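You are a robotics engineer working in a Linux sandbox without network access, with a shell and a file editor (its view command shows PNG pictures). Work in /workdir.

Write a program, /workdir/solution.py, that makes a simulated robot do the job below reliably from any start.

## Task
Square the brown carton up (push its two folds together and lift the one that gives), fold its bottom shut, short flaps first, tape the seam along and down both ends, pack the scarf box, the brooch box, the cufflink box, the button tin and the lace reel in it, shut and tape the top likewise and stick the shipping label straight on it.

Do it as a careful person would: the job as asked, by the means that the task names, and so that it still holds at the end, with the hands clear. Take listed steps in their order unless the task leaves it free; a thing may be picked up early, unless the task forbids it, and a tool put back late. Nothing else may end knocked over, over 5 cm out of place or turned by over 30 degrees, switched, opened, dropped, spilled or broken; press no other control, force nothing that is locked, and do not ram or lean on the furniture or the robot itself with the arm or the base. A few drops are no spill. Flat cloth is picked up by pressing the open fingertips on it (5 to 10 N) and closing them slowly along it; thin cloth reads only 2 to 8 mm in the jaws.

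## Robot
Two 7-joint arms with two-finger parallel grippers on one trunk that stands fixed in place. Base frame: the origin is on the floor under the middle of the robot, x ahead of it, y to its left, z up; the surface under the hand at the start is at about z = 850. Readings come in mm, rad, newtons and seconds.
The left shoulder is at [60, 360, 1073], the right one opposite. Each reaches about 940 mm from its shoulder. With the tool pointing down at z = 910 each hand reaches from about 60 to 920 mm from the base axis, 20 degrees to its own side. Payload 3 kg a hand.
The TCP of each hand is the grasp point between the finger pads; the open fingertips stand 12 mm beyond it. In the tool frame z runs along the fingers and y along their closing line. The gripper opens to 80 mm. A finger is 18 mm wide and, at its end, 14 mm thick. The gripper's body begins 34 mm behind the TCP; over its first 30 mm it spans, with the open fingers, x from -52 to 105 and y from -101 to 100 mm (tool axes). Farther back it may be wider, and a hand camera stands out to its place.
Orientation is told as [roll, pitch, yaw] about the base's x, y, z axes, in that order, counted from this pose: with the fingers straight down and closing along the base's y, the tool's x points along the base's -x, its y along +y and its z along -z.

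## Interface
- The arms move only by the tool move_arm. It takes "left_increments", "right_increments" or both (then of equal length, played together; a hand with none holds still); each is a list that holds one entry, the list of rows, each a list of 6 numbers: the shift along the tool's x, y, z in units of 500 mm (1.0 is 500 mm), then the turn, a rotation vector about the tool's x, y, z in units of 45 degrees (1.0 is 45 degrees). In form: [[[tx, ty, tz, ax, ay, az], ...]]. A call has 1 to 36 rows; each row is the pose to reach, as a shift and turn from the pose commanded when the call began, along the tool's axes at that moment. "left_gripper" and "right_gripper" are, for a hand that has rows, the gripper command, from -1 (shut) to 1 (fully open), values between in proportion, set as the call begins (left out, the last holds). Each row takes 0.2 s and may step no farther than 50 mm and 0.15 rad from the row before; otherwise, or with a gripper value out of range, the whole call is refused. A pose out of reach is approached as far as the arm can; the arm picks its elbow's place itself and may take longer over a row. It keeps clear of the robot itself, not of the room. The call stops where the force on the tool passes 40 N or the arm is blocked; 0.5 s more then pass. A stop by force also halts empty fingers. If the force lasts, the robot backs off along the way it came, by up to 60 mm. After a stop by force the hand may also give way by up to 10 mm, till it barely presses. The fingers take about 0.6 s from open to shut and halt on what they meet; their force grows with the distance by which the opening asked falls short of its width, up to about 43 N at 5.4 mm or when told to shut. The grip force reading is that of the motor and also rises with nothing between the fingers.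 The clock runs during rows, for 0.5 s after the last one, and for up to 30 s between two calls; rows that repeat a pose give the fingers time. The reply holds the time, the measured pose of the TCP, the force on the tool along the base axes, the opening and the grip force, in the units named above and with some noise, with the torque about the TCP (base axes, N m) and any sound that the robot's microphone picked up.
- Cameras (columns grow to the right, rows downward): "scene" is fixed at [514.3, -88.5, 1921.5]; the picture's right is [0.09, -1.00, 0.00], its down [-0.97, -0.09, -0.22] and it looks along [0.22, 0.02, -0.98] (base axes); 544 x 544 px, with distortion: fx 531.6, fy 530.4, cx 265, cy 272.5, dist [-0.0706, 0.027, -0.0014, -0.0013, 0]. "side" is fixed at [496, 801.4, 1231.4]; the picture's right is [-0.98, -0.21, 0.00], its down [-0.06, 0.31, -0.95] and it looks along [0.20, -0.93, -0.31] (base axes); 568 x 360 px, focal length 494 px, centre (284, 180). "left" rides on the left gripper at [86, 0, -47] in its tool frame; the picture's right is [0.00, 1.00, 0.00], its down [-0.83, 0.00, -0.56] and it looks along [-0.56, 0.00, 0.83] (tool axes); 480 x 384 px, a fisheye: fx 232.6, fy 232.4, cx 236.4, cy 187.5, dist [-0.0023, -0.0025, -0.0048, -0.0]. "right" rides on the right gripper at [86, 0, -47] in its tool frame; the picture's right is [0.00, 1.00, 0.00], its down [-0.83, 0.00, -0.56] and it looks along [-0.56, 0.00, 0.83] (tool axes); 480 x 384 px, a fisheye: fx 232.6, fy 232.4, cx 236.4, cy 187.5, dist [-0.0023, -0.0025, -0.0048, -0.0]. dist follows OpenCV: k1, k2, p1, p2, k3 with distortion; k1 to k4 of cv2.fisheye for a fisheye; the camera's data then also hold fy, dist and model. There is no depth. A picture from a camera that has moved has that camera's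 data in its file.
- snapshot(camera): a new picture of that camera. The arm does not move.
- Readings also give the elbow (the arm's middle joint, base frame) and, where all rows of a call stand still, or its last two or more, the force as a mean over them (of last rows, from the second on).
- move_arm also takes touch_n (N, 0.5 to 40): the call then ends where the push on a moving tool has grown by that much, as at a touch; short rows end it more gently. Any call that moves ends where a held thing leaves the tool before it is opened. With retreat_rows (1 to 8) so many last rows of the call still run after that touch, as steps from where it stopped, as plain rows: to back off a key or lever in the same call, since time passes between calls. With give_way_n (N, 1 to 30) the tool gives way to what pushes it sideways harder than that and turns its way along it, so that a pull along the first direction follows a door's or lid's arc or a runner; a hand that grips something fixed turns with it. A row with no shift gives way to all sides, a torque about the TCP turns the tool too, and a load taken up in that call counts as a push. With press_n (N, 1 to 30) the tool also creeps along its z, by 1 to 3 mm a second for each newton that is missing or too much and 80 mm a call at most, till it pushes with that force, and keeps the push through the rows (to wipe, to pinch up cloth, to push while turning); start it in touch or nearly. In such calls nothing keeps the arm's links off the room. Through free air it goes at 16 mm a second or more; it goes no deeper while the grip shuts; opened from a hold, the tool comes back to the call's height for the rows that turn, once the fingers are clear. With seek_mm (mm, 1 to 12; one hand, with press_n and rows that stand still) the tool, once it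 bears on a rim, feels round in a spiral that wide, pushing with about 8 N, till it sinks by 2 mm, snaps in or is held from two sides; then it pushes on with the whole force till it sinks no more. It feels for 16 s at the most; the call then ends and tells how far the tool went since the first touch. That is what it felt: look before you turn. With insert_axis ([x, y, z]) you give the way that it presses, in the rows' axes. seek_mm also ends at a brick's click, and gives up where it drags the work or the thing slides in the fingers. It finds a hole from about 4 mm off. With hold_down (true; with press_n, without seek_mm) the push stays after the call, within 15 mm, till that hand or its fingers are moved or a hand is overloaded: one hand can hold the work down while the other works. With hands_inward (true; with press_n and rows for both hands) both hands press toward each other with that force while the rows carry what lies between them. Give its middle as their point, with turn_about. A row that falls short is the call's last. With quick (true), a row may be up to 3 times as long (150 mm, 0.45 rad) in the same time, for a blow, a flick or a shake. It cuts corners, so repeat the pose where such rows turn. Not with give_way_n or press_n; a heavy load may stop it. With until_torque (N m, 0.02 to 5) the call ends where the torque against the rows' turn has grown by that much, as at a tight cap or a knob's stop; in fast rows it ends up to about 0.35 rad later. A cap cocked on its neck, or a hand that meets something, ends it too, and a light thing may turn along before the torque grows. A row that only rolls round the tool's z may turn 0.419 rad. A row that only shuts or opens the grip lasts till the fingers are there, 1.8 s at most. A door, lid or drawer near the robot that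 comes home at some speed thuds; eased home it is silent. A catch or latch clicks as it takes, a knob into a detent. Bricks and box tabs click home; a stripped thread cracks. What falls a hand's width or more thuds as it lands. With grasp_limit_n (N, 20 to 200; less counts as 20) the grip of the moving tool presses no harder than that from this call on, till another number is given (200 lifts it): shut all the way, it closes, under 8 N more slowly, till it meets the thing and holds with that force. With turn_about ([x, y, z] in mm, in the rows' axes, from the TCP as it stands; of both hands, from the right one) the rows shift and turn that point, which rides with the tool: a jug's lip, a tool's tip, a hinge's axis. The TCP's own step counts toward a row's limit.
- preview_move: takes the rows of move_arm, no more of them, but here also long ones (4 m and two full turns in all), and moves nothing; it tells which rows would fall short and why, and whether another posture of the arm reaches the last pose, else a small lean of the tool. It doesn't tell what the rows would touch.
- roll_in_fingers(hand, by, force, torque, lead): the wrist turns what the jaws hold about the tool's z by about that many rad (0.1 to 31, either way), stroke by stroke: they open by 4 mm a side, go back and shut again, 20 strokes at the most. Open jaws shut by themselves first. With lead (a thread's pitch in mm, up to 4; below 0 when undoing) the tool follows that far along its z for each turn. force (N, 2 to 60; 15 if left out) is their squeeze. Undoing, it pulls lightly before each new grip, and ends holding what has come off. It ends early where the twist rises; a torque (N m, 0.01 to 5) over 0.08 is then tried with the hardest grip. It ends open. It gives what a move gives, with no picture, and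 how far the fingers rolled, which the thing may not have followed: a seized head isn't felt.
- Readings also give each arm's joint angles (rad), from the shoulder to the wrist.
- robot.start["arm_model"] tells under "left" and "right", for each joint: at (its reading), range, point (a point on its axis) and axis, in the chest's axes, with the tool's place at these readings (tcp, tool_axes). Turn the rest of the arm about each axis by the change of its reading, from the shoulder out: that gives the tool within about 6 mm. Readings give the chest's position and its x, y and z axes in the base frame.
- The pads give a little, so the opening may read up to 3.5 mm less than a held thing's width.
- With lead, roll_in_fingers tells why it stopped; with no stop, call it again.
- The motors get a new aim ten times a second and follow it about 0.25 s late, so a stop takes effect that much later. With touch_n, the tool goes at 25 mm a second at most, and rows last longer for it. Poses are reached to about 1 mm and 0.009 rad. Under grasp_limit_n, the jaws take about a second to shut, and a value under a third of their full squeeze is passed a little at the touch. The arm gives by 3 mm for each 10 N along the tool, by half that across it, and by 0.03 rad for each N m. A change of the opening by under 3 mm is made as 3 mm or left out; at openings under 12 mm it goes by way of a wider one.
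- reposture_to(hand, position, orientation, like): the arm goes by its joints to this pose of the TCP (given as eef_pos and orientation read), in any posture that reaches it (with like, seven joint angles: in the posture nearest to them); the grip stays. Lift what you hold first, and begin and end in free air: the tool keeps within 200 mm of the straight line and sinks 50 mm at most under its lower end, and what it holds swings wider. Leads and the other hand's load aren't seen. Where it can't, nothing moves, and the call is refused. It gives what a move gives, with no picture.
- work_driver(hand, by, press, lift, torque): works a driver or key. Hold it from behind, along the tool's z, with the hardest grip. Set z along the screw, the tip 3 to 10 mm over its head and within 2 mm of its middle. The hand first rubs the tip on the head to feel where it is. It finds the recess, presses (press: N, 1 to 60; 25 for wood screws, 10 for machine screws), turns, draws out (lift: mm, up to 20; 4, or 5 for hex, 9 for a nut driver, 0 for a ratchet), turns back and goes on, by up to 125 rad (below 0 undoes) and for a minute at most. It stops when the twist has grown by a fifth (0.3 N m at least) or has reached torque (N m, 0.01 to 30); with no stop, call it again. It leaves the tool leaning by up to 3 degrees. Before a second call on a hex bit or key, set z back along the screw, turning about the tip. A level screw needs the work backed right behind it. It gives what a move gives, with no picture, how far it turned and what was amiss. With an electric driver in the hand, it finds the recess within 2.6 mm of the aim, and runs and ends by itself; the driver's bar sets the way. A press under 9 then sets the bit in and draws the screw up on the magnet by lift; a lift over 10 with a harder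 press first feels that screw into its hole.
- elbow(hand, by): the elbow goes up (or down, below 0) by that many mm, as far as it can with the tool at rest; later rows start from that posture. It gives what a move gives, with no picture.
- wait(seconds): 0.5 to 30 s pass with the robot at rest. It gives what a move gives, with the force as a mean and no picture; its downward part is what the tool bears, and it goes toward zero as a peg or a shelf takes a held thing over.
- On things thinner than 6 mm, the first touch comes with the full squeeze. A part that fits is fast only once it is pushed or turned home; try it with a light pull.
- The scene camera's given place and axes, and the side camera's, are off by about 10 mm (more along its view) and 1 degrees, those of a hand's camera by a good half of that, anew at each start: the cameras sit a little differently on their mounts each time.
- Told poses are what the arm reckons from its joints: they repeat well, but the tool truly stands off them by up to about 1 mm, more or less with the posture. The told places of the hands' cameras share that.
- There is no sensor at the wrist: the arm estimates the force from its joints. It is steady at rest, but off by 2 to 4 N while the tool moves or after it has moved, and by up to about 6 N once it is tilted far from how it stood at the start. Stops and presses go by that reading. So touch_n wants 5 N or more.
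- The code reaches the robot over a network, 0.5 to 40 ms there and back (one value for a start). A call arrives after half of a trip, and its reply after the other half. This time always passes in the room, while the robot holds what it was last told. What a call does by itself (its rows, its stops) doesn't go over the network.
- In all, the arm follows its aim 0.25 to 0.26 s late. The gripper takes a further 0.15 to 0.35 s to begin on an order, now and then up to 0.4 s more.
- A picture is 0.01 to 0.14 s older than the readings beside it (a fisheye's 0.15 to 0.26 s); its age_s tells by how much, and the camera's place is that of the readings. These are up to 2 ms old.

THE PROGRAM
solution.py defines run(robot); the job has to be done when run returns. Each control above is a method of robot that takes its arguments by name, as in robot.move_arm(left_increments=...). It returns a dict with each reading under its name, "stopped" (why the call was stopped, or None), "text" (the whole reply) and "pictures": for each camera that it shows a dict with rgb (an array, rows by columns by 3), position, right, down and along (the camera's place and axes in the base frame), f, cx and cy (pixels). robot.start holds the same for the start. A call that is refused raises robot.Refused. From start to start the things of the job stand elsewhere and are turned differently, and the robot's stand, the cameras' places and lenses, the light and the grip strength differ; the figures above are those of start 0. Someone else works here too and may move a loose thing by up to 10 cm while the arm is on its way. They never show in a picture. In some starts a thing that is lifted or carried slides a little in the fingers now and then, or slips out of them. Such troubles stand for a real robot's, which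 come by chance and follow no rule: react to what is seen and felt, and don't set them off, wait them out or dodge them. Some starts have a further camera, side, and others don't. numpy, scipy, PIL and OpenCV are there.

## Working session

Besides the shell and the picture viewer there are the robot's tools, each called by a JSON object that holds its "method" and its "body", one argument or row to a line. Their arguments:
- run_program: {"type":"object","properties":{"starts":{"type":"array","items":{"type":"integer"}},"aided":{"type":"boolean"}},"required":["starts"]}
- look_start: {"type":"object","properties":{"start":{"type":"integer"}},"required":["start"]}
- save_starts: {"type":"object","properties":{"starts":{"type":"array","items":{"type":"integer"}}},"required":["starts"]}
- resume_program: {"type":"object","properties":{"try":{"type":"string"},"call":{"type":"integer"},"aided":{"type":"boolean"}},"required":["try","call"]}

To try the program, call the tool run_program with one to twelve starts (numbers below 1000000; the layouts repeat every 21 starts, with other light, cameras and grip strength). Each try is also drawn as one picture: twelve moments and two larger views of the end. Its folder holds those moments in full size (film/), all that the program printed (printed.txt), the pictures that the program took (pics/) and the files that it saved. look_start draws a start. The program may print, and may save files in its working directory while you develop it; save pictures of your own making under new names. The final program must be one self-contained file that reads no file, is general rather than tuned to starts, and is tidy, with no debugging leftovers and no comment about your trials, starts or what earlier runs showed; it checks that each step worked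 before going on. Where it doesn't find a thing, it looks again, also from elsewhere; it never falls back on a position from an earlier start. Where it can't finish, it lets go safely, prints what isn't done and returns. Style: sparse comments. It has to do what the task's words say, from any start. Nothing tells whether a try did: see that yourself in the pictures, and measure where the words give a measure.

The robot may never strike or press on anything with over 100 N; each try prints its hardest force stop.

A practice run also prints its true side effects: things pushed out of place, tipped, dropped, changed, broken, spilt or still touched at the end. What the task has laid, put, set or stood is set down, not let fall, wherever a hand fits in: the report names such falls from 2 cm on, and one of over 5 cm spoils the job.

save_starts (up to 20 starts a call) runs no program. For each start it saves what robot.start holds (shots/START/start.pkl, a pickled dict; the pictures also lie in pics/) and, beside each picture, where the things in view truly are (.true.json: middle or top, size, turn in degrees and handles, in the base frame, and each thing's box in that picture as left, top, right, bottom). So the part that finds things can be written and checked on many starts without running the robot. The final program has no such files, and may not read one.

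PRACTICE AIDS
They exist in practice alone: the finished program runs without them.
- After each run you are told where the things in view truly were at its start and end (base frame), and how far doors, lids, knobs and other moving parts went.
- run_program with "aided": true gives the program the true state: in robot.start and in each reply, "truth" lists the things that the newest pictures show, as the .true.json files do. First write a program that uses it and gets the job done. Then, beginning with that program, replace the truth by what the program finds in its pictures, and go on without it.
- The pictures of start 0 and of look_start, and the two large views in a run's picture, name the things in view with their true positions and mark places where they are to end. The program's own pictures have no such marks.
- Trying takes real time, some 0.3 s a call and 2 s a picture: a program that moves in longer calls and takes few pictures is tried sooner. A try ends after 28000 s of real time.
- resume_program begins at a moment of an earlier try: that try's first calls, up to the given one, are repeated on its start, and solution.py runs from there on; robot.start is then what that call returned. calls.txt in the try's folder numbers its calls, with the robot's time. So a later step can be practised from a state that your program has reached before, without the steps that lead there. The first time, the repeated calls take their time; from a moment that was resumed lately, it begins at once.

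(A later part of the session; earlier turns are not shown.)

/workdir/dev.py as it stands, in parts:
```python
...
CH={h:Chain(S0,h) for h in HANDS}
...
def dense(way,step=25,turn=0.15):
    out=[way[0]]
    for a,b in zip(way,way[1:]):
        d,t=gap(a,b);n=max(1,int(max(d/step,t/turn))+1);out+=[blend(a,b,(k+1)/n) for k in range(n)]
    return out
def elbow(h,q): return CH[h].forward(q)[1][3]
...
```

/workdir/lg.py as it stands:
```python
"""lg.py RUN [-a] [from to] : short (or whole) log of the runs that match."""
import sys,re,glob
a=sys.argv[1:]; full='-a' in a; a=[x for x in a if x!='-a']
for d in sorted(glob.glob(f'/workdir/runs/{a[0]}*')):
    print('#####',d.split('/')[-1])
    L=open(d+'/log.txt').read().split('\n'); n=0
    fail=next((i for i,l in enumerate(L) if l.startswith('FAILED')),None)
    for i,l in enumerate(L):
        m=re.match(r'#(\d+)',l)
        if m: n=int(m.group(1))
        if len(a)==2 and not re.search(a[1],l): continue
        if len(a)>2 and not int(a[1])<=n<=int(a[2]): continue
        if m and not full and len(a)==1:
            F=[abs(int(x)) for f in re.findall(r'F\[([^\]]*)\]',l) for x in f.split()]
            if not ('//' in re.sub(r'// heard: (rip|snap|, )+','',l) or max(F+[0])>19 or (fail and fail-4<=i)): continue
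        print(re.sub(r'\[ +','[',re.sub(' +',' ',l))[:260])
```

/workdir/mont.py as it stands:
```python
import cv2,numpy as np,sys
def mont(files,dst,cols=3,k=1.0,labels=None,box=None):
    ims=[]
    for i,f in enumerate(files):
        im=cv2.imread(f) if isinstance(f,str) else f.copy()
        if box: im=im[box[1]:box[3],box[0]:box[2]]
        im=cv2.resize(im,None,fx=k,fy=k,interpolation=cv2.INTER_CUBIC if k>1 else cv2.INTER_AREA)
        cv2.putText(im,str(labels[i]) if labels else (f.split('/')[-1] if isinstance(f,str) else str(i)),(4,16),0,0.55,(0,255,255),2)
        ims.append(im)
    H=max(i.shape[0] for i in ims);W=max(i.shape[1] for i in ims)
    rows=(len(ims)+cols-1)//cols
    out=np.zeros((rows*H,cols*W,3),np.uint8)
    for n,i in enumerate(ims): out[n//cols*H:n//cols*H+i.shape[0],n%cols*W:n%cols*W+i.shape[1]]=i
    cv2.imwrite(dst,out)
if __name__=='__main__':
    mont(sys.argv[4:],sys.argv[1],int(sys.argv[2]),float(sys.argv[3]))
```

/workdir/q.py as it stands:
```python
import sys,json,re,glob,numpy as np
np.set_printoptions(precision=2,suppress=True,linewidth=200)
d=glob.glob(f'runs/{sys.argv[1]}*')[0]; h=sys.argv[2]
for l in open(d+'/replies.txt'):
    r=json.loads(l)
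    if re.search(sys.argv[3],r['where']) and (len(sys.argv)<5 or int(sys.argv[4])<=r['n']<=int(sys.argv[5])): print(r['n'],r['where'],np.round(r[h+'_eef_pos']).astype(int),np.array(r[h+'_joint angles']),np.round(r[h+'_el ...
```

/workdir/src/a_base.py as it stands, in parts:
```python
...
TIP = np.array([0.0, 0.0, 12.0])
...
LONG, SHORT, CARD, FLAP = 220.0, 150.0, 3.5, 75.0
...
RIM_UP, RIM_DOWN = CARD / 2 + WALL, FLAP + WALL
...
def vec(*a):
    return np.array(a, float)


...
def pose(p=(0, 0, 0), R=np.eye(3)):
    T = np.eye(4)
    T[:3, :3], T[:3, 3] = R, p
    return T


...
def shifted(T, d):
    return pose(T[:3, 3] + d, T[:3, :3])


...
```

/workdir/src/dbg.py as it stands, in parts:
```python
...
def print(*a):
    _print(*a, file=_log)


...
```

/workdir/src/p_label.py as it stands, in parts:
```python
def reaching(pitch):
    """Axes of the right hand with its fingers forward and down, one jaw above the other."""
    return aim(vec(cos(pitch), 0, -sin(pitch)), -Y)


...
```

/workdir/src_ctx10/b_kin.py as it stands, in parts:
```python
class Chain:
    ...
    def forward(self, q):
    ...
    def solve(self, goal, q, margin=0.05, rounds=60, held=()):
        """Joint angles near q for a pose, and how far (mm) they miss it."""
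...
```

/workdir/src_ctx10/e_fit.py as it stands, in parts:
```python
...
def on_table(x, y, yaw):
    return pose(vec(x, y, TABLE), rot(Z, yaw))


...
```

```bash
cd /workdir && python3 lg.py 074_start22 -a 382 390; for r in 073_start27 073_start37 073_start24 074_start28 074_start29; do python3 lg.py $r 'take_label|stick_label|label \[|FAILED' | cut -c1-150; done; ls runs/074_start22 | tail -30; cat src/dbg.py | sed -n 1,224p | cut -c1-200
```

```text
##### 074_start22
#382 783s tape:1567 |r [609 -138 1135] F[0 -1 -2] w79.6 :: W89 at [668 -55 902] 171
=== 8 label t=782.6
#383 784s take_label:1258 |r [610 -138 1160] F[0 -1 1] w79.6 :: W89 at [668 -55 902] 171
#384 787s take_label:1258 reposture_to |r [693 -432 1158] F[0 -3 1] w79.6 q[-1.2 0.2 0.8 2. -1.8 -0.3 -0.1] :: W89 at [668 -55 902] 171
#385 789s take_label:1261 |r [752 -426 1057] F[1 -3 0] w79.6 :: W90 at [669 -55 902] 171
SEEN p47 label [871.4 -426.2 6. ] err [0.7 2.7 -0. ] score 0.75 cpu 0.1
#387 791s take_label:1262 |r [792 -424 948] F[1 -2 -1] w43.7 :: W89 at [668 -55 902] 171
#388 793s take_label:1263 |r [821 -420 937] F[1 -2 0] w43.7 :: W89 at [668 -54 902] 171
#389 795s take_label:1263 |r [822 -421 946] F[1 -4 14] w1.6 g39 :: W89 at [668 -54 902] 171
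#390 798s take_label:1267 |r [824 -421 949] F[1 -2 -1] w43.9 :: W89 at [668 -54 902] 171
##### 073_start27
SEEN p10 label [873.2 -422.8 -0.7] err [-0.9 2.2 0.3] score 0.67 cpu 0.5
#360 759s take_label:1194 |r [755 -412 1058] F[0 1 1] w79.9 :: W90 at [678 -75 902] 170
SEEN p35 label [876.9 -424.6 -0.7] err [2.9 0.5 0.3] score 0.73 cpu 0.1
#362 761s take_label:1196 |r [798 -414 949] F[-1 1 0] w44.0 :: W90 at [678 -75 902] 170
#363 762s take_label:1197 |r [828 -415 938] F[0 1 0] w44.0 :: W90 at [678 -75 902] 170
#364 764s take_label:1198 |r [832 -415 945] F[3 2 8] w0.6 g24 :: W90 at [678 -75 902] 170
#365 767s take_label:1199 |r [808 -414 998] F[1 1 0] w0.6 :: W90 at [678 -75 902] 170
#366 769s take_label:1200 |r [769 -414 1087] F[0 1 0] w0.6 :: W90 at [678 -75 902] 170
#369 780s stick_label:1213 |r [619 -87 1072] F[0 -1 1] w0.6 :: W90 at [677 -75 902] 170
#370 784s stick_label:1214 |r [623 -87 999] F[0 0 2] w0.6 :: W90 at [677 -75 902] 170
#371 786s stick_label:1215 |r [626 -87 982] F[1 1 1] w0.6 :: W90 at [678 -76 902] 170
#372 788s stick_label:1216 |r [626 -87 982] F[1 1 1] w14.6 :: W90 at [678 -76 902] 170
#373 790s stick_label:1218 |r [569 -79 1051] F[0 1 -2] w14.6 :: W90 at [666 -75 902] 169
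#374 792s stick_label:1219 |r [568 -78 1160] F[1 0 0] w14.6 :: W90 at [666 -75 902] 169
#375 794s stick_label:1219 reposture_to |r [619 -96 1157] F[-1 0 -1] w14.6 q[0. 0.2 0.5 1.6 -0.1 1.3 0.7] :: W90 at [666 -75 902] 169
#376 796s stick_label:1220 |r [620 -95 997] F[-1 2 1] w30.5 :: W90 at [666 -75 902] 169
#377 798s stick_label:1222 |r [620 -96 967] F[-5 -1 12] w30.5 :: W90 at [666 -75 902] 169
#378 798s stick_label:1223 |r [620 -96 974] F[0 0 0] w30.5 :: W90 at [666 -75 902] 169
#379 801s stick_label:1222 |r [664 -103 967] F[-5 -1 10] w30.5 :: W90 at [666 -75 902] 169
#380 802s stick_label:1223 |r [664 -102 975] F[0 1 -1] w30.5 :: W90 at [666 -75 902] 169
#381 805s stick_label:1222 |r [708 -110 967] F[-3 -1 10] w30.7 :: W90 at [666 -75 902] 169
#382 805s stick_label:1223 |r [709 -110 974] F[0 1 0] w30.5 :: W90 at [666 -75 902] 169
#383 806s stick_label:1224 |r [664 -104 1067] F[0 1 1] w30.5 :: W90 at [666 -75 902] 169
##### 073_start37
SEEN p10 label [860.1 -273.1 3.2] err [-0.9 -0. 0.2] score 0.68 cpu 0.4
#362 772s take_label:1194 |r [741 -265 1058] F[-1 2 -1] w79.9 :: W89 at [673 -40 902] 170
SEEN p35 label [861.8 -273. 3.5] err [0.8 -0. 0.5] score 0.74 cpu 0.1
#364 774s take_label:1196 |r [783 -264 949] F[-2 0 0] w43.9 :: W89 at [673 -40 902] 170
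#365 775s take_label:1197 |r [813 -265 938] F[-2 1 -1] w43.9 :: W89 at [673 -40 903] 170
#366 777s take_label:1198 |r [814 -264 947] F[0 1 10] w1.3 g30 :: W89 at [673 -40 903] 170
#367 780s take_label:1199 |r [793 -265 998] F[-1 2 -2] w0.3 :: W89 at [673 -40 902] 170
#368 782s take_label:1200 |r [753 -264 1087] F[-2 1 -2] w0.3 :: W89 at [673 -40 902] 170
#371 787s stick_label:1213 |r [616 -51 1073] F[-2 0 -1] w0.3 :: W89 at [673 -40 902] 170
#372 791s stick_label:1214 |r [619 -50 999] F[-2 0 0] w0.3 :: W89 at [673 -40 902] 170
#373 793s stick_label:1215 |r [622 -51 985] F[-1 -2 5] w0.3 :: W89 at [673 -40 902] 170
#374 796s stick_label:1216 |r [622 -51 985] F[0 -1 -1] w14.5 :: W89 at [672 -40 902] 170
#375 798s stick_label:1218 |r [565 -43 1052] F[-2 0 -2] w14.5 :: W89 at [672 -40 902] 170
#376 799s stick_label:1219 |r [565 -42 1161] F[0 0 -1] w14.5 :: W89 at [672 -40 902] 170
#377 801s stick_label:1219 reposture_to |r [616 -61 1157] F[1 1 0] w14.5 q[0. 0.3 0.6 1.6 -0.1 1.4 0.7] :: W89 at [672 -40 902] 170
#378 803s stick_label:1220 |r [616 -60 997] F[0 0 1] w30.4 :: W89 at [672 -40 902] 170
#379 805s stick_label:1222 |r [616 -60 968] F[-2 -2 11] w30.4 :: W89 at [672 -40 902] 170
#380 805s stick_label:1223 |r [616 -60 974] F[1 0 1] w30.4 :: W89 at [672 -40 902] 170
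#381 808s stick_label:1222 |r [661 -67 968] F[-2 -2 11] w30.4 :: W89 at [672 -40 902] 170
#382 809s stick_label:1223 |r [661 -67 974] F[0 0 1] w30.4 :: W89 at [672 -40 902] 170
#383 812s stick_label:1222 |r [705 -74 968] F[-2 -1 9] w30.4 :: W89 at [672 -40 902] 170
#384 812s stick_label:1223 |r [705 -74 975] F[0 0 0] w30.4 :: W89 at [672 -40 902] 170
#385 813s stick_label:1224 |r [661 -68 1066] F[-1 0 0] w30.4 :: W89 at [672 -40 902] 170
##### 073_start24
SEEN p10 label [935.7 -438.9 -7.7] err [-2.2 -1.2 -0.7] score 0.65 cpu 0.5
#350 745s take_label:1194 |r [819 -422 1057] F[-1 1 -1] w79.8 :: W89 at [676 -78 902] 170
SEEN p32 label [939.3 -440.1 -7.4] err [1.5 -1.9 -0.4] score 0.74 cpu 0.1
#352 747s take_label:1196 |r [864 -422 950] F[-1 1 -2] w43.8 :: W89 at [676 -78 902] 170
#353 748s take_label:1197 |r [893 -424 938] F[-3 0 -2] w43.8 :: W89 at [676 -78 902] 170
#354 751s take_label:1198 |r [894 -424 946] F[-2 0 9] w0.4 g40 :: W89 at [676 -78 902] 170
#355 753s take_label:1199 |r [873 -424 998] F[1 1 0] w0.4 :: W89 at [676 -78 902] 170
#356 755s take_label:1200 |r [832 -424 1088] F[1 2 -1] w0.4 :: W90 at [677 -78 902] 170
#359 766s stick_label:1213 |r [618 -88 1072] F[-2 1 1] w0.4 :: W89 at [676 -78 902] 170
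#360 770s stick_label:1214 |r [621 -89 998] F[0 2 1] w0.4 :: W89 at [677 -78 902] 170
#361 772s stick_label:1215 |r [625 -89 983] F[-2 1 5] w0.4 :: W89 at [677 -78 903] 170
#362 775s stick_label:1216 |r [625 -89 983] F[-1 1 0] w14.4 :: W89 at [677 -78 902] 170
#363 777s stick_label:1218 |r [568 -80 1050] F[2 1 -3] w14.4 :: W89 at [668 -78 902] 169
#364 778s stick_label:1219 |r [568 -79 1159] F[1 0 -2] w14.4 :: W89 at [668 -78 902] 169
#365 781s stick_label:1219 reposture_to |r [618 -98 1156] F[-2 -1 -2] w14.4 q[0. 0.2 0.4 1.6 -0.1 1.3 0.7] :: W89 at [668 -78 902] 169
#366 782s stick_label:1220 |r [618 -98 998] F[-1 -2 2] w30.4 :: W89 at [668 -78 902] 169
#367 784s stick_label:1222 |r [618 -98 968] F[-2 -3 9] w30.6 :: W89 at [668 -78 902] 169
#368 785s stick_label:1223 |r [618 -98 975] F[-1 -3 -2] w30.4 :: W89 at [668 -78 902] 169
#369 788s stick_label:1222 |r [662 -106 968] F[-5 -4 8] w30.6 :: W89 at [668 -77 902] 169
#370 788s stick_label:1223 |r [663 -106 975] F[-1 -1 -2] w30.4 :: W89 at [668 -77 902] 169
#371 791s stick_label:1222 |r [707 -114 968] F[-3 -2 9] w30.4 :: W89 at [668 -77 902] 169
#372 792s stick_label:1223 |r [707 -114 975] F[0 -2 -1] w30.4 :: W89 at [668 -77 902] 169
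#373 793s stick_label:1224 |r [662 -106 1067] F[0 0 -2] w30.4 :: W89 at [668 -77 902] 169
##### 074_start28
SEEN p10 label [879.1 -328.2 1.1] err [-1.9 -0.2 0.1] score 0.71 cpu 0.5
#401 817s take_label:1258 |r [614 -123 1160] F[-2 -1 0] w79.7 :: W89 at [672 -39 902] 171
#402 820s take_label:1258 reposture_to |r [701 -322 1158] F[1 0 -1] w79.7 q[-0.9 0.1 0.8 2. -1.8 -0.1 0.1] :: W89 at [672 -39 902] 171
#403 822s take_label:1261 |r [760 -319 1057] F[0 -2 -1] w79.7 :: W89 at [672 -39 902] 171
SEEN p53 label [881.6 -327.3 1.8] err [0.6 0.7 0.8] score 0.76 cpu 0.1
#405 823s take_label:1262 |r [803 -319 948] F[0 -1 0] w43.7 :: W89 at [672 -39 903] 171
#406 825s take_label:1263 |r [832 -318 937] F[0 -1 0] w43.7 :: W89 at [672 -39 903] 171
#407 827s take_label:1263 |r [834 -318 945] F[1 -2 13] w1.7 g37 :: W89 at [672 -39 903] 171
#408 830s take_label:1267 |r [836 -318 949] F[-1 -2 -2] w44.0 :: W89 at [672 -39 903] 171
#409 831s take_label:1268 |r [792 -319 947] F[2 -3 0] w44.0 :: W89 at [672 -39 903] 171
#410 833s take_label:1261 |r [763 -321 1057] F[1 0 1] w79.9 :: W89 at [672 -39 902] 171
SEEN p54 label [886.7 -328.1 1.1] err [0.7 0.9 0.1] score 0.75 cpu 0.1
#412 835s take_label:1262 |r [808 -319 947] F[0 0 0] w44.0 :: W89 at [672 -39 903] 171
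#413 837s take_label:1263 |r [838 -319 938] F[1 -1 -1] w44.0 :: W89 at [672 -39 903] 171
#414 838s take_label:1263 |r [840 -318 945] F[3 0 12] w1.5 g37 :: W89 at [672 -39 903] 171
#415 841s take_label:1267 |r [842 -318 948] F[-1 -1 0] w44.0 :: W89 at [672 -39 903] 171
#416 843s take_label:1268 |r [797 -319 947] F[1 -1 0] w44.0 :: W89 at [672 -39 903] 171
#417 844s take_label:1261 |r [768 -320 1058] F[0 0 0] w79.9 :: W89 at [672 -39 902] 171
SEEN p55 label [891.5 -328. 1.1] err [0.5 1. 0.1] score 0.76 cpu 0.1
#419 846s take_label:1262 |r [812 -318 947] F[-1 -2 -2] w44.0 :: W89 at [672 -39 903] 171
#420 848s take_label:1263 |r [842 -318 937] F[0 0 1] w44.0 :: W89 at [672 -39 903] 171
#421 850s take_label:1263 |r [845 -318 946] F[6 -1 11] w0.6 g36 :: W89 at [672 -39 903] 171
#422 853s take_label:1264 |r [823 -319 997] F[0 -1 -1] w0.4 :: W89 at [672 -39 903] 171
#423 855s take_label:1265 |r [783 -320 1087] F[0 0 0] w0.4 :: W89 at [672 -39 903] 171
#424 857s stick_label:1281 |r [620 -320 1160] F[0 -2 -1] w0.4 :: W89 at [672 -39 902] 171
FAILED ['main:1628', 'label:1418', 'stick_label:1281', 'ready:195', 'reposture:186', 'g:1584', 'call:68'] it found no way there; nothing moved
##### 074_start29
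SEEN p10 label [883. -333.1 -0.4] err [-1. -1.1 -0.4] score 0.70 cpu 0.6
#376 767s take_label:1258 |r [612 -122 1160] F[0 -3 0] w80.0 :: W90 at [672 -40 902] 170
#377 770s take_label:1258 reposture_to |r [705 -321 1157] F[-4 -4 1] w80.0 q[-1. 0.1 0.9 2.1 -1.7 -0. 0.1] :: W90 at [672 -40 902] 170
#378 772s take_label:1261 |r [764 -323 1058] F[-4 -3 2] w80.0 :: W90 at [672 -40 902] 170
SEEN p46 label [884.2 -332.2 0. ] err [0.2 -0.2 0. ] score 0.73 cpu 0.1
#380 774s take_label:1262 |r [805 -322 948] F[-2 -3 1] w44.1 :: W90 at [672 -40 902] 170
#381 776s take_label:1263 |r [836 -323 938] F[-2 -5 0] w44.1 :: W90 at [672 -40 902] 170
#382 778s take_label:1263 |r [835 -323 946] F[-6 -4 14] w1.6 g27 :: W90 at [672 -40 902] 170
#383 780s take_label:1267 |r [837 -322 949] F[-2 -4 2] w44.1 :: W90 at [672 -40 902] 170
#384 782s take_label:1268 |r [795 -323 948] F[-4 -5 0] w44.1 :: W90 at [672 -40 902] 170
#385 784s take_label:1261 |r [766 -323 1059] F[-3 -5 0] w80.0 :: W90 at [672 -40 902] 170
SEEN p47 label [880.4 -331.3 0. ] err [-0.6 -0.3 0. ] score 0.72 cpu 0.1
#387 785s take_label:1262 |r [801 -322 948] F[-2 -4 3] w44.1 :: W90 at [672 -40 902] 170
#388 787s take_label:1263 |r [831 -322 938] F[-1 -3 0] w44.1 :: W90 at [672 -40 902] 170
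#389 789s take_label:1263 |r [834 -322 946] F[4 -4 12] w1.2 g27 :: W90 at [672 -40 902] 170
#390 792s take_label:1264 |r [812 -322 998] F[-3 -4 1] w0.4 :: W90 at [672 -40 902] 170
#391 794s take_label:1265 |r [772 -322 1088] F[-1 -3 1] w0.4 :: W90 at [672 -40 902] 170
#392 796s stick_label:1281 |r [620 -322 1160] F[-3 -6 0] w0.4 :: W90 at [672 -40 902] 170
FAILED ['main:1628', 'label:1418', 'stick_label:1281', 'ready:195', 'reposture:186', 'g:1584', 'call:68'] it found no way there; nothing moved
p46_right.png
p47_right.pkl
p47_right.png
p48_right.pkl
p48_right.png
p49_right.pkl
p49_right.png
p50_right.pkl
p50_right.png
p51_right.pkl
p51_right.png
p52_left.pkl
p52_left.png
p53_right.pkl
p53_right.png
p54_scene.pkl
p54_scene.png
pics
printed.txt
replies.txt
solution.py
state0.bin
state1.bin
state2.bin
state3.bin
state4.bin
state5.bin
state6.bin
state7.bin
state8.bin


import pickle, time, traceback, re, json
np.set_printoptions(precision=1, suppress=True, linewidth=200)
_n = [0]
_log = open("log.txt", "w", buffering=1)
_log2 = open("replies.txt", "w", buffering=1)
_print = print


def print(*a):
    _print(*a, file=_log)


def keep(A, camera, name=None):
    r = A.robot.snapshot(camera=camera)
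    pic = r["pictures"][camera]
    _n[0] += 1
    name = f"p{_n[0]:02d}_{name or camera}"
    A.truth = r.get("truth")
    if A.truth is not None: A.last["truth"] = A.truth
    pickle.dump({"pic": pic, "truth": r.get("truth"), "mount": A.mount.get(camera), "state": {k: v for k, v in A.last.items() if k != "pictures"}}, open(name + ".pkl", "wb"))
    cv2.imwrite(name + ".png", pic["rgb"][:, :, ::-1])
    return pic


Arms.picture = keep
USE_TRUTH = False
FIRST, LAST, STATE = 0, 99, None


def true_carton(A, B, rim):
    F, a = true_front(A)
    if F is None: return None
    T = truth(A); C = true_box(A); flipped = C[2, 2] < 0
    yaw = heading(C); back = abs(wrap(yaw - heading(B))) > 90
    shear = a if flipped else 180 - a
    e = "b" if flipped else "t"
    order = ["left", "right"][::-1 if back else 1] + ["front", "back"][::-1 if back != flipped else 1]
    flaps = [T.get(f"c {n} {e}", {}).get("now", np.nan) for n in order]
    M = on_table(*C[:2, 3], yaw + 180 * back) @ pose(vec(75 * cos(shear), 75 * sin(shear) - 75, 0))
    return M, vec(shear, *flaps)


def err(name, T, dyaw=0):
    t = [t for t in _A.truth or [] if t["name"] == name]
    if not t or T is None: return None
    e = spot(inv(on_table(*t[0]["centre"][:2], t[0]["yaw"] + dyaw)) @ T); e[2] = wrap(e[2], 180)
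    return e


def spy(name, show):
    f = globals()[name]

    def g(*a, **k):
        t0 = time.process_time()
        r = f(*a, **k)
        try: print(f"SEEN p{_n[0]} {name[5:]}", *show(a, r), "cpu %.1f" % (time.process_time() - t0))
        except Exception as e: print("SEEN", name, "?", repr(e))
        return r
    globals()[name] = g


def show_carton(a, r):
    t = true_carton(_A, r[0], a[2])
    pickle.dump((len(a[0]), r[0], a[2], r[1]), open(f"p{_n[0]:02d}.fit", "wb"))
    return [spot(r[0]), r[1].round().astype(int), "score %.2f" % r[2], *(["err", spot(inv(t[0]) @ r[0]), (r[1] - t[1]).round()] if t else [])]


def show_tube(a, r):
    F0, s = true_front(_A)
    return [spot(r[0]), "%.0f score %.2f" % r[1:], *(["err", spot(inv(flat(_A)) @ r[0]), round(r[1] - s)] if F0 is not None else [])]


spy("find_carton", show_carton)
spy("find_tube", show_tube)
spy("find_edge", lambda a, r: ["%.0f score %.2f" % r])
spy("find_mat", lambda a, r: [r[0][:, :2].round().ravel(), "score %.2f" % r[1]])
spy("find_flat", lambda a, r: [spot(r[0]), "err", err("brown carton", r[0]), "score %.2f" % r[1]])
spy("find_gun", lambda a, r: [spot(r[0]), "err", err("red tape gun", r[0]), "score %.2f" % r[1]])
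spy("find_label", lambda a, r: [spot(r[0]), "err", err("shipping label", r[0], 90), "score %.2f" % r[1]])
spy("find_thing", lambda a, r: [a[1], None if r[0] is None else spot(r[0]), "err", err(a[1], r[0]), "score %.2f" % r[1]])


spy("tape_share", lambda a, r: ["%.2f" % r])
_tape = tape
ENDS = True


def tape(A, room, rim):
    _tape(A, room, rim)
    if not ENDS: return
    B = room.carton
    try:
        A.look("right", viewing(apply(B, vec(-END, 0, rim - 40)), 190, heading(B) + 50, 38))
        A.go("right", viewing(apply(B, (rim - 10) * Z), 300, heading(B) + 65, 50))
        A.look("right", viewing(apply(B, vec(END, 0, rim - 40)), 170, heading(B) + 110, 68))
    except Failed as e: print("ENDS", e); A.look("right")
    pickle.dump((B, rim), open(f"p{_n[0]:02d}.ends", "wb"))
    A.go("right", viewing(apply(B, (rim - 10) * Z), 300, heading(B) + 65, 50))


class Spy:
    """Logs every call of the robot."""

    def __init__(self, robot):
        self.robot, self.n = robot, 0

    def __getattr__(self, name):
        f = getattr(self.robot, name)
        if name in ("start", "Refused"): return f

        def g(**k):
            self.n += 1
            frames = [fr for fr in traceback.extract_stack() if fr.filename == traceback.extract_stack()[-1].filename]
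            where = [fr for fr in frames if fr.name not in ("g", "play", "move", "go", "grip", "look", "ready", "reposture", "keep", "by_flaps", "roll", "<listcomp>", "<lambda>", "set_elbow", "locate"
            r = f(**k)
            if name != "snapshot": log_reply(self.n, where, name, k, r)
            return r
        return g


def log_reply(n, where, name, k, r):
    s = f"#{n} {r['clock']:.0f}s {where.name}:{where.lineno}" + ("" if name == "move_arm" else " " + name)
    for h in HANDS:
        F = np.array(r[h + "_force"])
        if h + "_increments" in k or k.get("hand") == h or np.linalg.norm(F) > 6:
            s += f" |{h[0]} {np.round(r[h + '_eef_pos']).astype(int)} F{F.round().astype(int)} w{r[h + '_grip_width']:.1f}"
            if h + "_gripper" in k and r[h + "_grasp_force"] > 3: s += f" g{r[h + '_grasp_force']:.0f}"
            if name != "move_arm": s += f" q{np.array(r[h + '_joint angles'])}"
    for line in r["text"].split("\n"):
        if not line.startswith(("stops so far", "clock", "left_", "right_", "chest", "right joints", "left joints")): s += " // " + line[:130]
    if r.get("truth"): s += " ::" + brief(types.SimpleNamespace(last=r))
    print(re.sub(r"\[ +", "[", re.sub(" +", " ", s)))
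    _log2.write(json.dumps({"n": n, "where": f"{where.name}:{where.lineno}", **{a: b for a, b in r.items() if a != "pictures"}}, default=lambda x: np.asarray(x).tolist()) + "\n")


def brief(A):
    T = truth(A); B = true_box(A)
    s = f" W{true_front(A)[1]:.0f}"
    for e in "bt":
        v = [f"{T[f'c {n} {e}']['now']:.0f}" if f"c {n} {e}" in T else "-" for n in ("left", "right", "front", "back")]
        if set(v) - {"-", "90"}: s += f" {e}[" + " ".join(v) + "]"
    if B is not None:
        s += f" at {B[:3,3].round().astype(int)} {math.degrees(math.atan2(B[1,0],B[0,0])):.0f}"
        if abs(B[2, 2]) < 0.9995: s += f" v{(B[:3,2]*100).round().astype(int)}"
    return s


def main(A):
    global _room
    room = types.SimpleNamespace(gun_in_hand=False)
    first = FIRST if A.last["clock"] > 1 else 0
    if first:
        A.mount, room, A.cmd = pickle.loads(STATE)
    _room = room
    for i, step in enumerate(STEPS.values()):
        if first <= i <= LAST:
            pickle.dump((A.mount, room, A.cmd), open(f"state{i}.bin", "wb"))
            print(f"=== {i} {step.__name__} t={A.last['clock']:.1f}")
            step(A, room)
            if i == 0: print("ROOM flat", spot(room.flat), "work", spot(room.work))
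    pickle.dump((A.mount, room, A.cmd), open(f"state{LAST + 1}.bin", "wb"))
    print(f"=== end t={A.last['clock']:.1f}")


def truth(A):
    return {t["name"].replace("brown carton", "c").replace("bottom", "b").replace("top", "t").replace(" flap", ""): t for t in (A.last.get("truth") or [])}


def say(A):
    print(A.joints("left"), A.joints("right"))


def true_front(A):
    """Front wall frame (u, v, w) and shear angle."""
    T = truth(A)
    W = [v["now"] if "back" not in k else 180 - v["now"] for k, v in T.items() if k.endswith("wall") and "now" in v]
    a = W[0] if W else 90.0
    e = vec(math.cos(math.radians(a)), 0, math.sin(math.radians(a))); n = vec(e[2], 0, -e[0]); h = vec(0, 0, 1.75)
    M, P = [], []
    def add(k, f, m):
        if k in T and f in T[k]: M.append(m); P.append(T[k][f])
    add("c", "centre", vec(0, 0, 0)); add("c inside", "top", vec(0, -44, 76.75))
    add("c right wall", "pivot", 110*X + h); add("c back wall", "pivot", 110*X + h + 150*e); add("c left wall", "pivot", -110*X + h + 150*e)
    for s, k in ((1, "t"), (-1, "b")):
        add("c front " + k, "pivot", s*50.7*Y); add("c back " + k, "pivot", s*50.7*Y + 2*h + 150*e)
        add("c right " + k, "pivot", s*46.6*Y + 110*X + h + 75*e + 1.75*n); add("c left " + k, "pivot", s*46.6*Y - 110*X + h + 75*e - 1.75*n)
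    if len(M) < 3: return None, a
    M, P = np.array(M), np.array(P, float)
    R = Rotation.align_vectors(P - P.mean(0), M - M.mean(0))[0].as_matrix()
    return pose(P.mean(0) - R @ M.mean(0), R), a


def true_box(A):
    F, a = true_front(A)
    if F is None: return None
    return pose(apply(F, vec(75*math.cos(math.radians(a)), 0, 1.75 + 75*math.sin(math.radians(a)))), F[:3, :3] @ np.column_stack([X, -Z, Y]))


def box(A):
    T = true_box(A)
    yaw = wrap(math.degrees(math.atan2(T[1, 0], T[0, 0])), 180)
    return pose(vec(*T[:2, 3], 850), rot(Z, yaw))


def flat(A):
    F0 = true_front(A)[0]
    return pose(vec(*F0[:2, 3], 850), rot(Z, math.degrees(math.atan2(F0[1, 0], F0[0, 0]))))


def run(robot):
    if "arm_model" not in robot.start:
        robot.start["arm_model"] = MODEL
    global _A
    A = _A = Arms(Spy(robot))
    A.truth = None
    try:
        main(A)
    except (Failed, robot.Refused) as e:
        print("FAILED", [f"{f.name}:{f.lineno}" for f in traceback.extract_tb(e.__traceback__)][1:-1], str(e)[:400])
        print(A.joints("left"), A.joints("right"))
        for cam in ("left", "right", "scene"): keep(A, cam)
        let_go(A, _room)
```

```bash
cd /workdir && cat t29.py; cat dev.py | head -80; python3 q.py 074_start29 right 'take_label|stick_label'; python3 q.py 073_start27 right 'take_label|stick_label|reach_out'
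```

```text
exec(open('dev.py').read())
C=CH['right']
for q1 in (-0.4,-0.8,-1.1):
  for x,y,yaw in ((860,-273,3),(875,-425,0),(940,-440,-7),(985,-318,0),(830,-350,7),(990,-470,5)):
    L=shifted(on_table(x,y,yaw),75*Z)
    def near(x, y, z, pitch=30): return L @ pose(vec(x - 39, y + 10, z + 5) - reaching(40) @ TIP, reaching(pitch))
    like=C.solve(near(0,0,0,40),(q1,0.8,0.8,1.5,-1.57,0.3,-0.4),held=[0])[0]
    q=C.solve(near(-130,0,220),like,rounds=200)[0]; Q=[q]; worst=0
    for T in dense([near(-130,0,220),near(-70,0,120),near(-30,0,10,40),near(0,0,0,40),near(-20,0,60,40),near(-60,0,150)]):
        q,e=C.solve(T,q,0.02); Q.append(q); worst=max(worst,e)
    Q=np.array(Q); print(q1,x,y,'like',like.round(1),'q6',Q[:,5].min().round(2),Q[:,5].max().round(2),'q5',Q[:,4].min().round(1),Q[:,4].max().round(1),'q4',Q[:,3].min().round(1),'elbow',elbow('right',like).round(),round(worst))
import glob,pickle,json,sys
for _f in sorted(glob.glob("/workdir/src/[a-z]_*.py")): exec(compile(open(_f).read(),_f,"exec"))
np.set_printoptions(precision=2, suppress=True, linewidth=200)
def start(i): return pickle.load(open(f'/workdir/shots/{i}/start.pkl','rb'))
def true(i):
    T={}
    for f in glob.glob(f'/workdir/shots/{i}/pics/*.true.json'):
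        for t in json.load(open(f))['things']: T[t['name']]=t
    return T
S0=start(0)
CH={h:Chain(S0,h) for h in HANDS}
def load(f): return pickle.load(open(f,'rb'))
def iks(h,T,n=30,seed=0):
    rng=np.random.default_rng(seed);c=CH[h];out=[]
    for k in range(n):
        q0=c.zero if k==0 else rng.uniform(c.low,c.high)
        q,e=c.solve(T,q0,rounds=100)
        if e<1: out.append(q)
    return out
def pk(f): return load(f)['pic']
def tri(obs):
    A=np.zeros((3,3));b=np.zeros(3);L=[]
    for pic,px in obs:
        d=rays(pic,np.array(px,float));M=np.eye(3)-np.outer(d,d);A+=M;b+=M@pic['position'];L.append((M,pic['position']))
    p=np.linalg.solve(A,b)
    return p,[round(float(np.linalg.norm(M@(p-c))),1) for M,c in L]
def gridded(pic,T,xs,ys,k=4,step=10):
    X_=np.arange(xs[0],xs[1],1/k);Y_=np.arange(ys[1],ys[0],-1/k)
    im=plan_view(pic,T,X_,Y_)[:,:,::-1].copy()
    ov=im.copy()
    for x in range(int(np.ceil(xs[0]/step)*step),xs[1],step):
        c=int((x-xs[0])*k);cv2.line(ov,(c,0),(c,im.shape[0]),(255,255,0),1)
    for y in range(int(np.ceil(ys[0]/step)*step),ys[1],step):
        c=int((ys[1]-y)*k);cv2.line(ov,(0,c),(im.shape[1],c),(255,255,0),1)
    im=cv2.addWeighted(im,.75,ov,.25,0)
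    for x in range(int(np.ceil(xs[0]/step/2)*step*2),xs[1],step*2): cv2.putText(im,str(x),(int((x-xs[0])*k)-12,im.shape[0]-4),0,.4,(0,255,255),1)
    for y in range(int(np.ceil(ys[0]/step/2)*step*2),ys[1],step*2): cv2.putText(im,str(y),(0,int((ys[1]-y)*k)+4),0,.4,(0,255,255),1)
    return im
from mont import mont
for _c in CH.values(): _c.low[3]=0.47
def track(h,path,q,margin=0.05):
    out=[];worst=0
    for T in path:
        q,e=CH[h].solve(T,q,margin);out.append(q);worst=max(worst,e)
    return np.array(out),worst
def dense(way,step=25,turn=0.15):
    out=[way[0]]
    for a,b in zip(way,way[1:]):
        d,t=gap(a,b);n=max(1,int(max(d/step,t/turn))+1);out+=[blend(a,b,(k+1)/n) for k in range(n)]
    return out
def elbow(h,q): return CH[h].forward(q)[1][3]
def families(h,way,n=40,zmin=1200):
    P=dense(way);res=[]
    for q in iks(h,P[0],n):
        Q,w=track(h,P,q)
        ez=min(elbow(h,x)[2] for x in Q[::4])
        if ez<zmin: continue
        m=np.minimum(Q-CH[h].low,CH[h].high-Q).min(0)
        res.append((w>1,-m.min(),w,Q[0],Q[-1],m.argmin()+1,elbow(h,Q[0])))
    res.sort(key=lambda r:r[:2])
    for r in res[:4]: print(h,'miss %.0f margin %.2f j%d'%(r[2],-r[1],r[5]),r[3],r[4],r[6].round())
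def best(h,way,n=12,zmin=1050,q0=None):
    P=dense(way);res=[]
    for q in (iks(h,P[0],n) if q0 is None else [np.array(q0,float)]):
        Q,w=track(h,P,q)
        ez=min(elbow(h,x)[2] for x in Q[::4])
        if ez<zmin and q0 is None: continue
        m=np.minimum(Q-CH[h].low,CH[h].high-Q).min(0)
        res.append((w>1,-m.min(),w,Q[0],Q[-1],m.argmin()+1,np.abs(np.diff(Q,axis=0)).max()))
    res.sort(key=lambda r:r[:2])
    if not res: return 'none'
    r=res[0];return 'miss %3.0f margin %.2f j%d maxdq %.2f '%(r[2],-r[1],r[5],r[6])+str(r[3].round(1))+str(r[4].round(1))
def handpose(st,h): return pose(st[h+"_eef_pos"],Rotation.from_euler("xyz",st[h+"_orientation"]).as_matrix()@DOWN)
def view_of(f,mount=None):
    d=load(f);st=d['state']
    blocks=[b for h in HANDS for b in hand_blocks(handpose(st,h),st[h+'_grip_width'])]
    mount=d.get('mount') if mount is None else mount
    v=View(mounted(d['pic'],mount) if mount is not None else d['pic'],blocks); v.file=f; v.truth=d['truth']; v.state=st
    return v
def survey_views(d):
376 take_label:1258 [ 612 -122 1160] [ 0.34  0.06  0.05  1.78  0.06  1.2  -0.58] [ 155 -322 1383]
377 take_label:1258 [ 705 -321 1157] [-0.95  0.07  0.87  2.05 -1.7  -0.04  0.05] [ 154 -384 1385]
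378 take_label:1261 [ 764 -323 1058] [-0.86  0.49  0.92  1.88 -2.17  0.23  0.27] [ 236 -465 1328]
380 take_label:1262 [ 805 -322  948] [-0.66  0.77  0.74  1.71 -1.93  0.26 -0.06] [ 302 -478 1258]
381 take_label:1263 [ 836 -323  938] [-0.62  0.87  0.73  1.59 -1.86  0.28 -0.18] [ 321 -479 1230]
382 take_label:1263 [ 835 -323  946] [-0.63  0.86  0.74  1.59 -1.89  0.27 -0.15] [ 318 -479 1234]
383 take_label:1267 [ 837 -322  949] [-0.62  0.86  0.74  1.59 -1.92  0.27 -0.12] [ 319 -478 1234]
384 take_label:1268 [ 795 -323  948] [-0.68  0.74  0.75  1.75 -1.98  0.26 -0.01] [ 296 -480 1265]
385 take_label:1261 [ 766 -323 1059] [-0.82  0.48  0.87  1.86 -2.17  0.21  0.29] [ 238 -458 1329]
387 take_label:1262 [ 801 -322  948] [-0.65  0.75  0.72  1.72 -1.96  0.25 -0.02] [ 300 -475 1262]
388 take_label:1263 [ 831 -322  938] [-0.6   0.84  0.69  1.6  -1.88  0.25 -0.13] [ 319 -473 1237]
389 take_label:1263 [ 834 -322  946] [-0.6   0.83  0.7   1.59 -1.89  0.25 -0.11] [ 318 -472 1238]
390 take_label:1264 [ 812 -322  998] [-0.66  0.68  0.73  1.72 -1.69  0.24 -0.25] [ 288 -466 1281]
391 take_label:1265 [ 772 -322 1088] [-0.79  0.43  0.83  1.84 -2.02  0.16  0.17] [ 232 -447 1337]
392 stick_label:1281 [ 620 -322 1160] [-0.47 -0.18  0.41  2.12 -2.53 -0.16  1.  ] [  92 -339 1397]
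358 reach_out:1188 [ 618 -160 1160] [ 0.34  0.05 -0.01  1.8   0.07  1.22 -0.66] [ 152 -329 1385]
359 reach_out:1188 [ 695 -412 1158] [ 0.61  0.28 -0.95  1.69 -2.31 -0.54  0.79] [ 207 -340 1364]
360 take_label:1194 [ 755 -412 1058] [ 0.29  0.47 -0.64  1.68 -1.93 -0.42  0.42] [ 267 -350 1325]
362 take_label:1196 [ 798 -414  949] [-0.4   0.66  0.22  1.61 -2.01 -0.08  0.2 ] [ 304 -444 1273]
363 take_label:1197 [ 828 -415  938] [-0.25  0.74  0.03  1.53 -1.67 -0.15 -0.06] [ 326 -425 1251]
364 take_label:1198 [ 832 -415  945] [-0.24  0.74  0.02  1.52 -1.66 -0.15 -0.06] [ 326 -424 1251]
365 take_label:1199 [ 808 -414  998] [-0.43  0.57  0.25  1.76 -1.3  -0.07 -0.51] [ 285 -441 1296]
366 take_label:1200 [ 769 -414 1087] [-0.81  0.36  0.68  1.98 -0.95  0.04 -0.9 ] [ 216 -449 1346]
367 reach_out:1188 [ 620 -414 1160] [-2.37  0.4   2.2   2.43 -0.94  0.15 -0.96] [  49 -463 1383]
368 reach_out:1188 [ 619 -186 1162] [ 1.29 -0.34 -0.88  2.3  -1.63  0.64  0.14] [ 106 -430 1389]
369 stick_label:1213 [ 619  -87 1072] [ 1.35  0.06 -0.85  2.2  -1.62  0.53  0.46] [ 137 -301 1385]
370 stick_label:1214 [623 -87 999] [ 1.28  0.26 -0.85  2.19 -1.4   0.31  0.37] [ 158 -251 1365]
371 stick_label:1215 [626 -87 982] [ 1.13  0.27 -0.71  2.19 -0.97  0.28 -0.04] [ 170 -253 1361]
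372 stick_label:1216 [626 -87 982] [ 1.13  0.27 -0.71  2.19 -0.97  0.28 -0.04] [ 170 -253 1361]
373 stick_label:1218 [ 569  -79 1051] [ 1.21 -0.04 -0.66  2.3  -1.04  0.53 -0.04] [ 127 -328 1391]
374 stick_label:1219 [ 568  -78 1160] [ 1.28 -0.21 -0.65  2.19 -0.91  0.78 -0.25] [ 107 -376 1396]
375 stick_label:1219 [ 619  -96 1157] [ 0.02  0.2   0.46  1.62 -0.09  1.35  0.66] [ 193 -320 1368]
376 stick_label:1220 [620 -95 997] [ 0.05  0.31  0.43  1.89 -0.15  0.98  0.7 ] [ 226 -318 1351]
377 stick_label:1222 [620 -96 967] [ 0.06  0.35  0.41  1.92 -0.18  0.91  0.71] [ 237 -317 1344]
378 stick_label:1223 [620 -96 974] [ 0.06  0.34  0.41  1.91 -0.17  0.93  0.71] [ 234 -317 1346]
379 stick_label:1222 [ 664 -103  967] [ 0.07  0.46  0.38  1.75 -0.2   0.97  0.68] [ 266 -315 1323]
380 stick_label:1223 [ 664 -102  975] [ 0.07  0.45  0.38  1.74 -0.2   0.99  0.68] [ 263 -315 1325]
381 stick_label:1222 [ 708 -110  967] [ 0.06  0.58  0.38  1.55 -0.24  1.05  0.66] [ 295 -315 1295]
382 stick_label:1223 [ 709 -110  974] [ 0.06  0.57  0.39  1.55 -0.24  1.06  0.66] [ 293 -315 1297]
383 stick_label:1224 [ 664 -104 1067] [ 0.04  0.36  0.42  1.63 -0.16  1.19  0.65] [ 240 -319 1342]
```

```bash
cd /workdir && cat > t30.py <<'E'
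exec(open('dev.py').read())
C=CH['right']
print(C.low,C.high)
for B in (on_table(672,-40,-10),on_table(678,-78,-11),on_table(692,-90,-11)):
    L = B @ pose(vec(-5, -27, RIM_UP + CARD))
    def hold(pitch, z): return L @ pose(vec(-19, 10, z) - reaching(pitch) @ vec(0, 0, 32), reaching(pitch))
    like,m=C.solve(hold(30, 100), (0, 0.6, 0, 1.6, -1.57, 0.3, 0.3), held=[4])
    T=shifted(hold(30, 100), vec(0, -100, 90))
    q,e=C.solve(T,like,rounds=200)
    print('like',like,round(m),'goal',q,round(e),elbow('right',q).round())
    q0=vec(-0.47,-0.18,0.41,2.12,-2.53,-0.16,1.)
    print(np.array([C.forward(q0+(q-q0)*t)[0][:3,3] for t in np.linspace(0,1,6)]).round())
    # cartesian
    for x,y,yaw in ((860,-273,3),(875,-425,0),(940,-440,-7),(985,-318,0),(830,-350,7),(990,-470,5)):
        F=shifted(on_table(x,y,yaw),75*Z)
        def near(x, y, z, pitch=30): return F @ pose(vec(x - 39, y + 10, z + 5) - reaching(40) @ TIP, reaching(pitch))
        q=C.solve(near(0,0,0,40),(-0.65,0.8,0.8,1.5,-1.57,0.3,-0.4),held=[0])[0]
        Q=[q]; worst=0
        for T in dense([near(0,0,0,40),near(-20,0,60,40),near(-60,0,150),shifted(hold(30,100),vec(0,-150,0)),hold(30,100),hold(30,70),hold(40,22),hold(50,0)],10,0.05):
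            q,e=C.solve(T,q,0.02); Q.append(q); worst=max(worst,e)
        Q=np.array(Q); print('  ',x,y,'end',q.round(1),'q6',Q[:,5].min().round(2),Q[:,5].max().round(2),'q5',Q[:,4].min().round(1),Q[:,4].max().round(1),'maxdq',np.abs(np.diff(Q,axis=0)).max().round(2),round(worst))
E
python3 t30.py
```

```text
[-2.86 -1.73 -2.86  0.47 -2.86 -0.58 -3.65] [2.86 1.73 2.86 3.04 2.86 3.12 2.08]
like [ 0.35  0.1   0.26  2.14 -1.57  0.67  0.43] 0 goal [ 0.22 -0.16  0.16  2.26 -1.4   0.47  0.14] 0 [  85. -341. 1398.]
[[ 620. -321. 1164.]
 [ 634. -269. 1176.]
 [ 640. -227. 1185.]
 [ 640. -194. 1187.]
 [ 633. -169. 1180.]
 [ 618. -148. 1163.]]
   860 -273 end [-0.5  0.6  1.2  2.1 -1.6  0.9  0.2] q6 0.23 0.96 q5 -2.1 -1.6 maxdq 0.1 0
   875 -425 end [-0.5  0.6  1.2  2.1 -1.5  0.9  0.2] q6 0.0 0.92 q5 -2.2 -1.5 maxdq 0.07 0
   940 -440 end [-0.5  0.6  1.2  2.1 -1.5  0.9  0.2] q6 0.23 0.91 q5 -2.0 -1.5 maxdq 0.05 0
   985 -318 end [-0.7  1.4  1.7  2.1 -2.1  1.6  0. ] q6 0.81 1.67 q5 -2.4 -2.1 maxdq 0.04 0
   830 -350 end [-1.9 -0.4  2.3  2.1 -0.8  0.3 -0.1] q6 -0.04 0.41 q5 -2.4 -0.8 maxdq 0.09 0
   990 -470 end [-0.5  0.5  1.1  2.1 -1.5  0.8  0.2] q6 -0.01 0.88 q5 -2.1 -1.1 maxdq 0.11 0
like [ 1.21  0.08 -0.7   2.18 -1.57  0.57  0.45] 0 goal [ 1.16 -0.26 -0.77  2.28 -1.57  0.61  0.15] 0 [ 103. -406. 1394.]
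[[ 620. -321. 1164.]
 [ 633. -276. 1193.]
 [ 639. -243. 1213.]
 [ 639. -220. 1218.]
 [ 636. -202. 1201.]
 [ 624. -185. 1163.]]
   860 -273 end [-1.9 -0.3  2.3  2.2 -0.8  0.3 -0.1] q6 0.18 0.5 q5 -2.1 -0.8 maxdq 0.12 0
   875 -425 end [-0.6  0.5  1.2  2.1 -1.5  0.8  0.2] q6 0.0 0.84 q5 -2.2 -1.5 maxdq 0.07 0
   940 -440 end [-0.6  0.5  1.2  2.1 -1.5  0.8  0.2] q6 0.23 0.83 q5 -2.0 -1.5 maxdq 0.05 0
   985 -318 end [-0.8  1.4  1.7  2.2 -2.1  1.6  0. ] q6 0.81 1.65 q5 -2.4 -2.1 maxdq 0.05 0
   830 -350 end [-1.9 -0.3  2.3  2.2 -0.8  0.3 -0.1] q6 -0.04 0.37 q5 -2.4 -0.8 maxdq 0.1 0
   990 -470 end [-0.6  0.5  1.1  2.1 -1.5  0.8  0.2] q6 -0.02 0.8 q5 -2.1 -1.1 maxdq 0.12 0
like [ 1.29  0.11 -0.83  2.16 -1.57  0.51  0.44] 0 goal [ 1.25 -0.26 -0.89  2.25 -1.6   0.59  0.14] 0 [ 112. -409. 1392.]
[[ 620. -321. 1164.]
 [ 634. -279. 1196.]
 [ 641. -250. 1218.]
 [ 645. -229. 1222.]
 [ 645. -213. 1204.]
 [ 638. -197. 1163.]]
   860 -273 end [-0.6  0.6  1.2  2.1 -1.6  0.8  0.2] q6 0.23 0.86 q5 -2.1 -1.6 maxdq 0.07 0
   875 -425 end [-0.6  0.5  1.1  2.1 -1.5  0.8  0.2] q6 0.0 0.81 q5 -2.2 -1.5 maxdq 0.07 0
   940 -440 end [-0.6  0.5  1.1  2.1 -1.5  0.8  0.2] q6 0.23 0.8 q5 -2.0 -1.5 maxdq 0.05 0
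   985 -318 end [-0.8  1.4  1.7  2.1 -2.1  1.6 -0. ] q6 0.81 1.62 q5 -2.4 -2.1 maxdq 0.05 0
   830 -350 end [-0.6  0.6  1.2  2.1 -1.6  0.8  0.2] q6 -0.04 0.86 q5 -2.4 -1.6 maxdq 0.07 0
   990 -470 end [-0.5  0.5  1.1  2.1 -1.5  0.7  0.2] q6 -0.01 0.77 q5 -2.1 -1.1 maxdq 0.12 0
```

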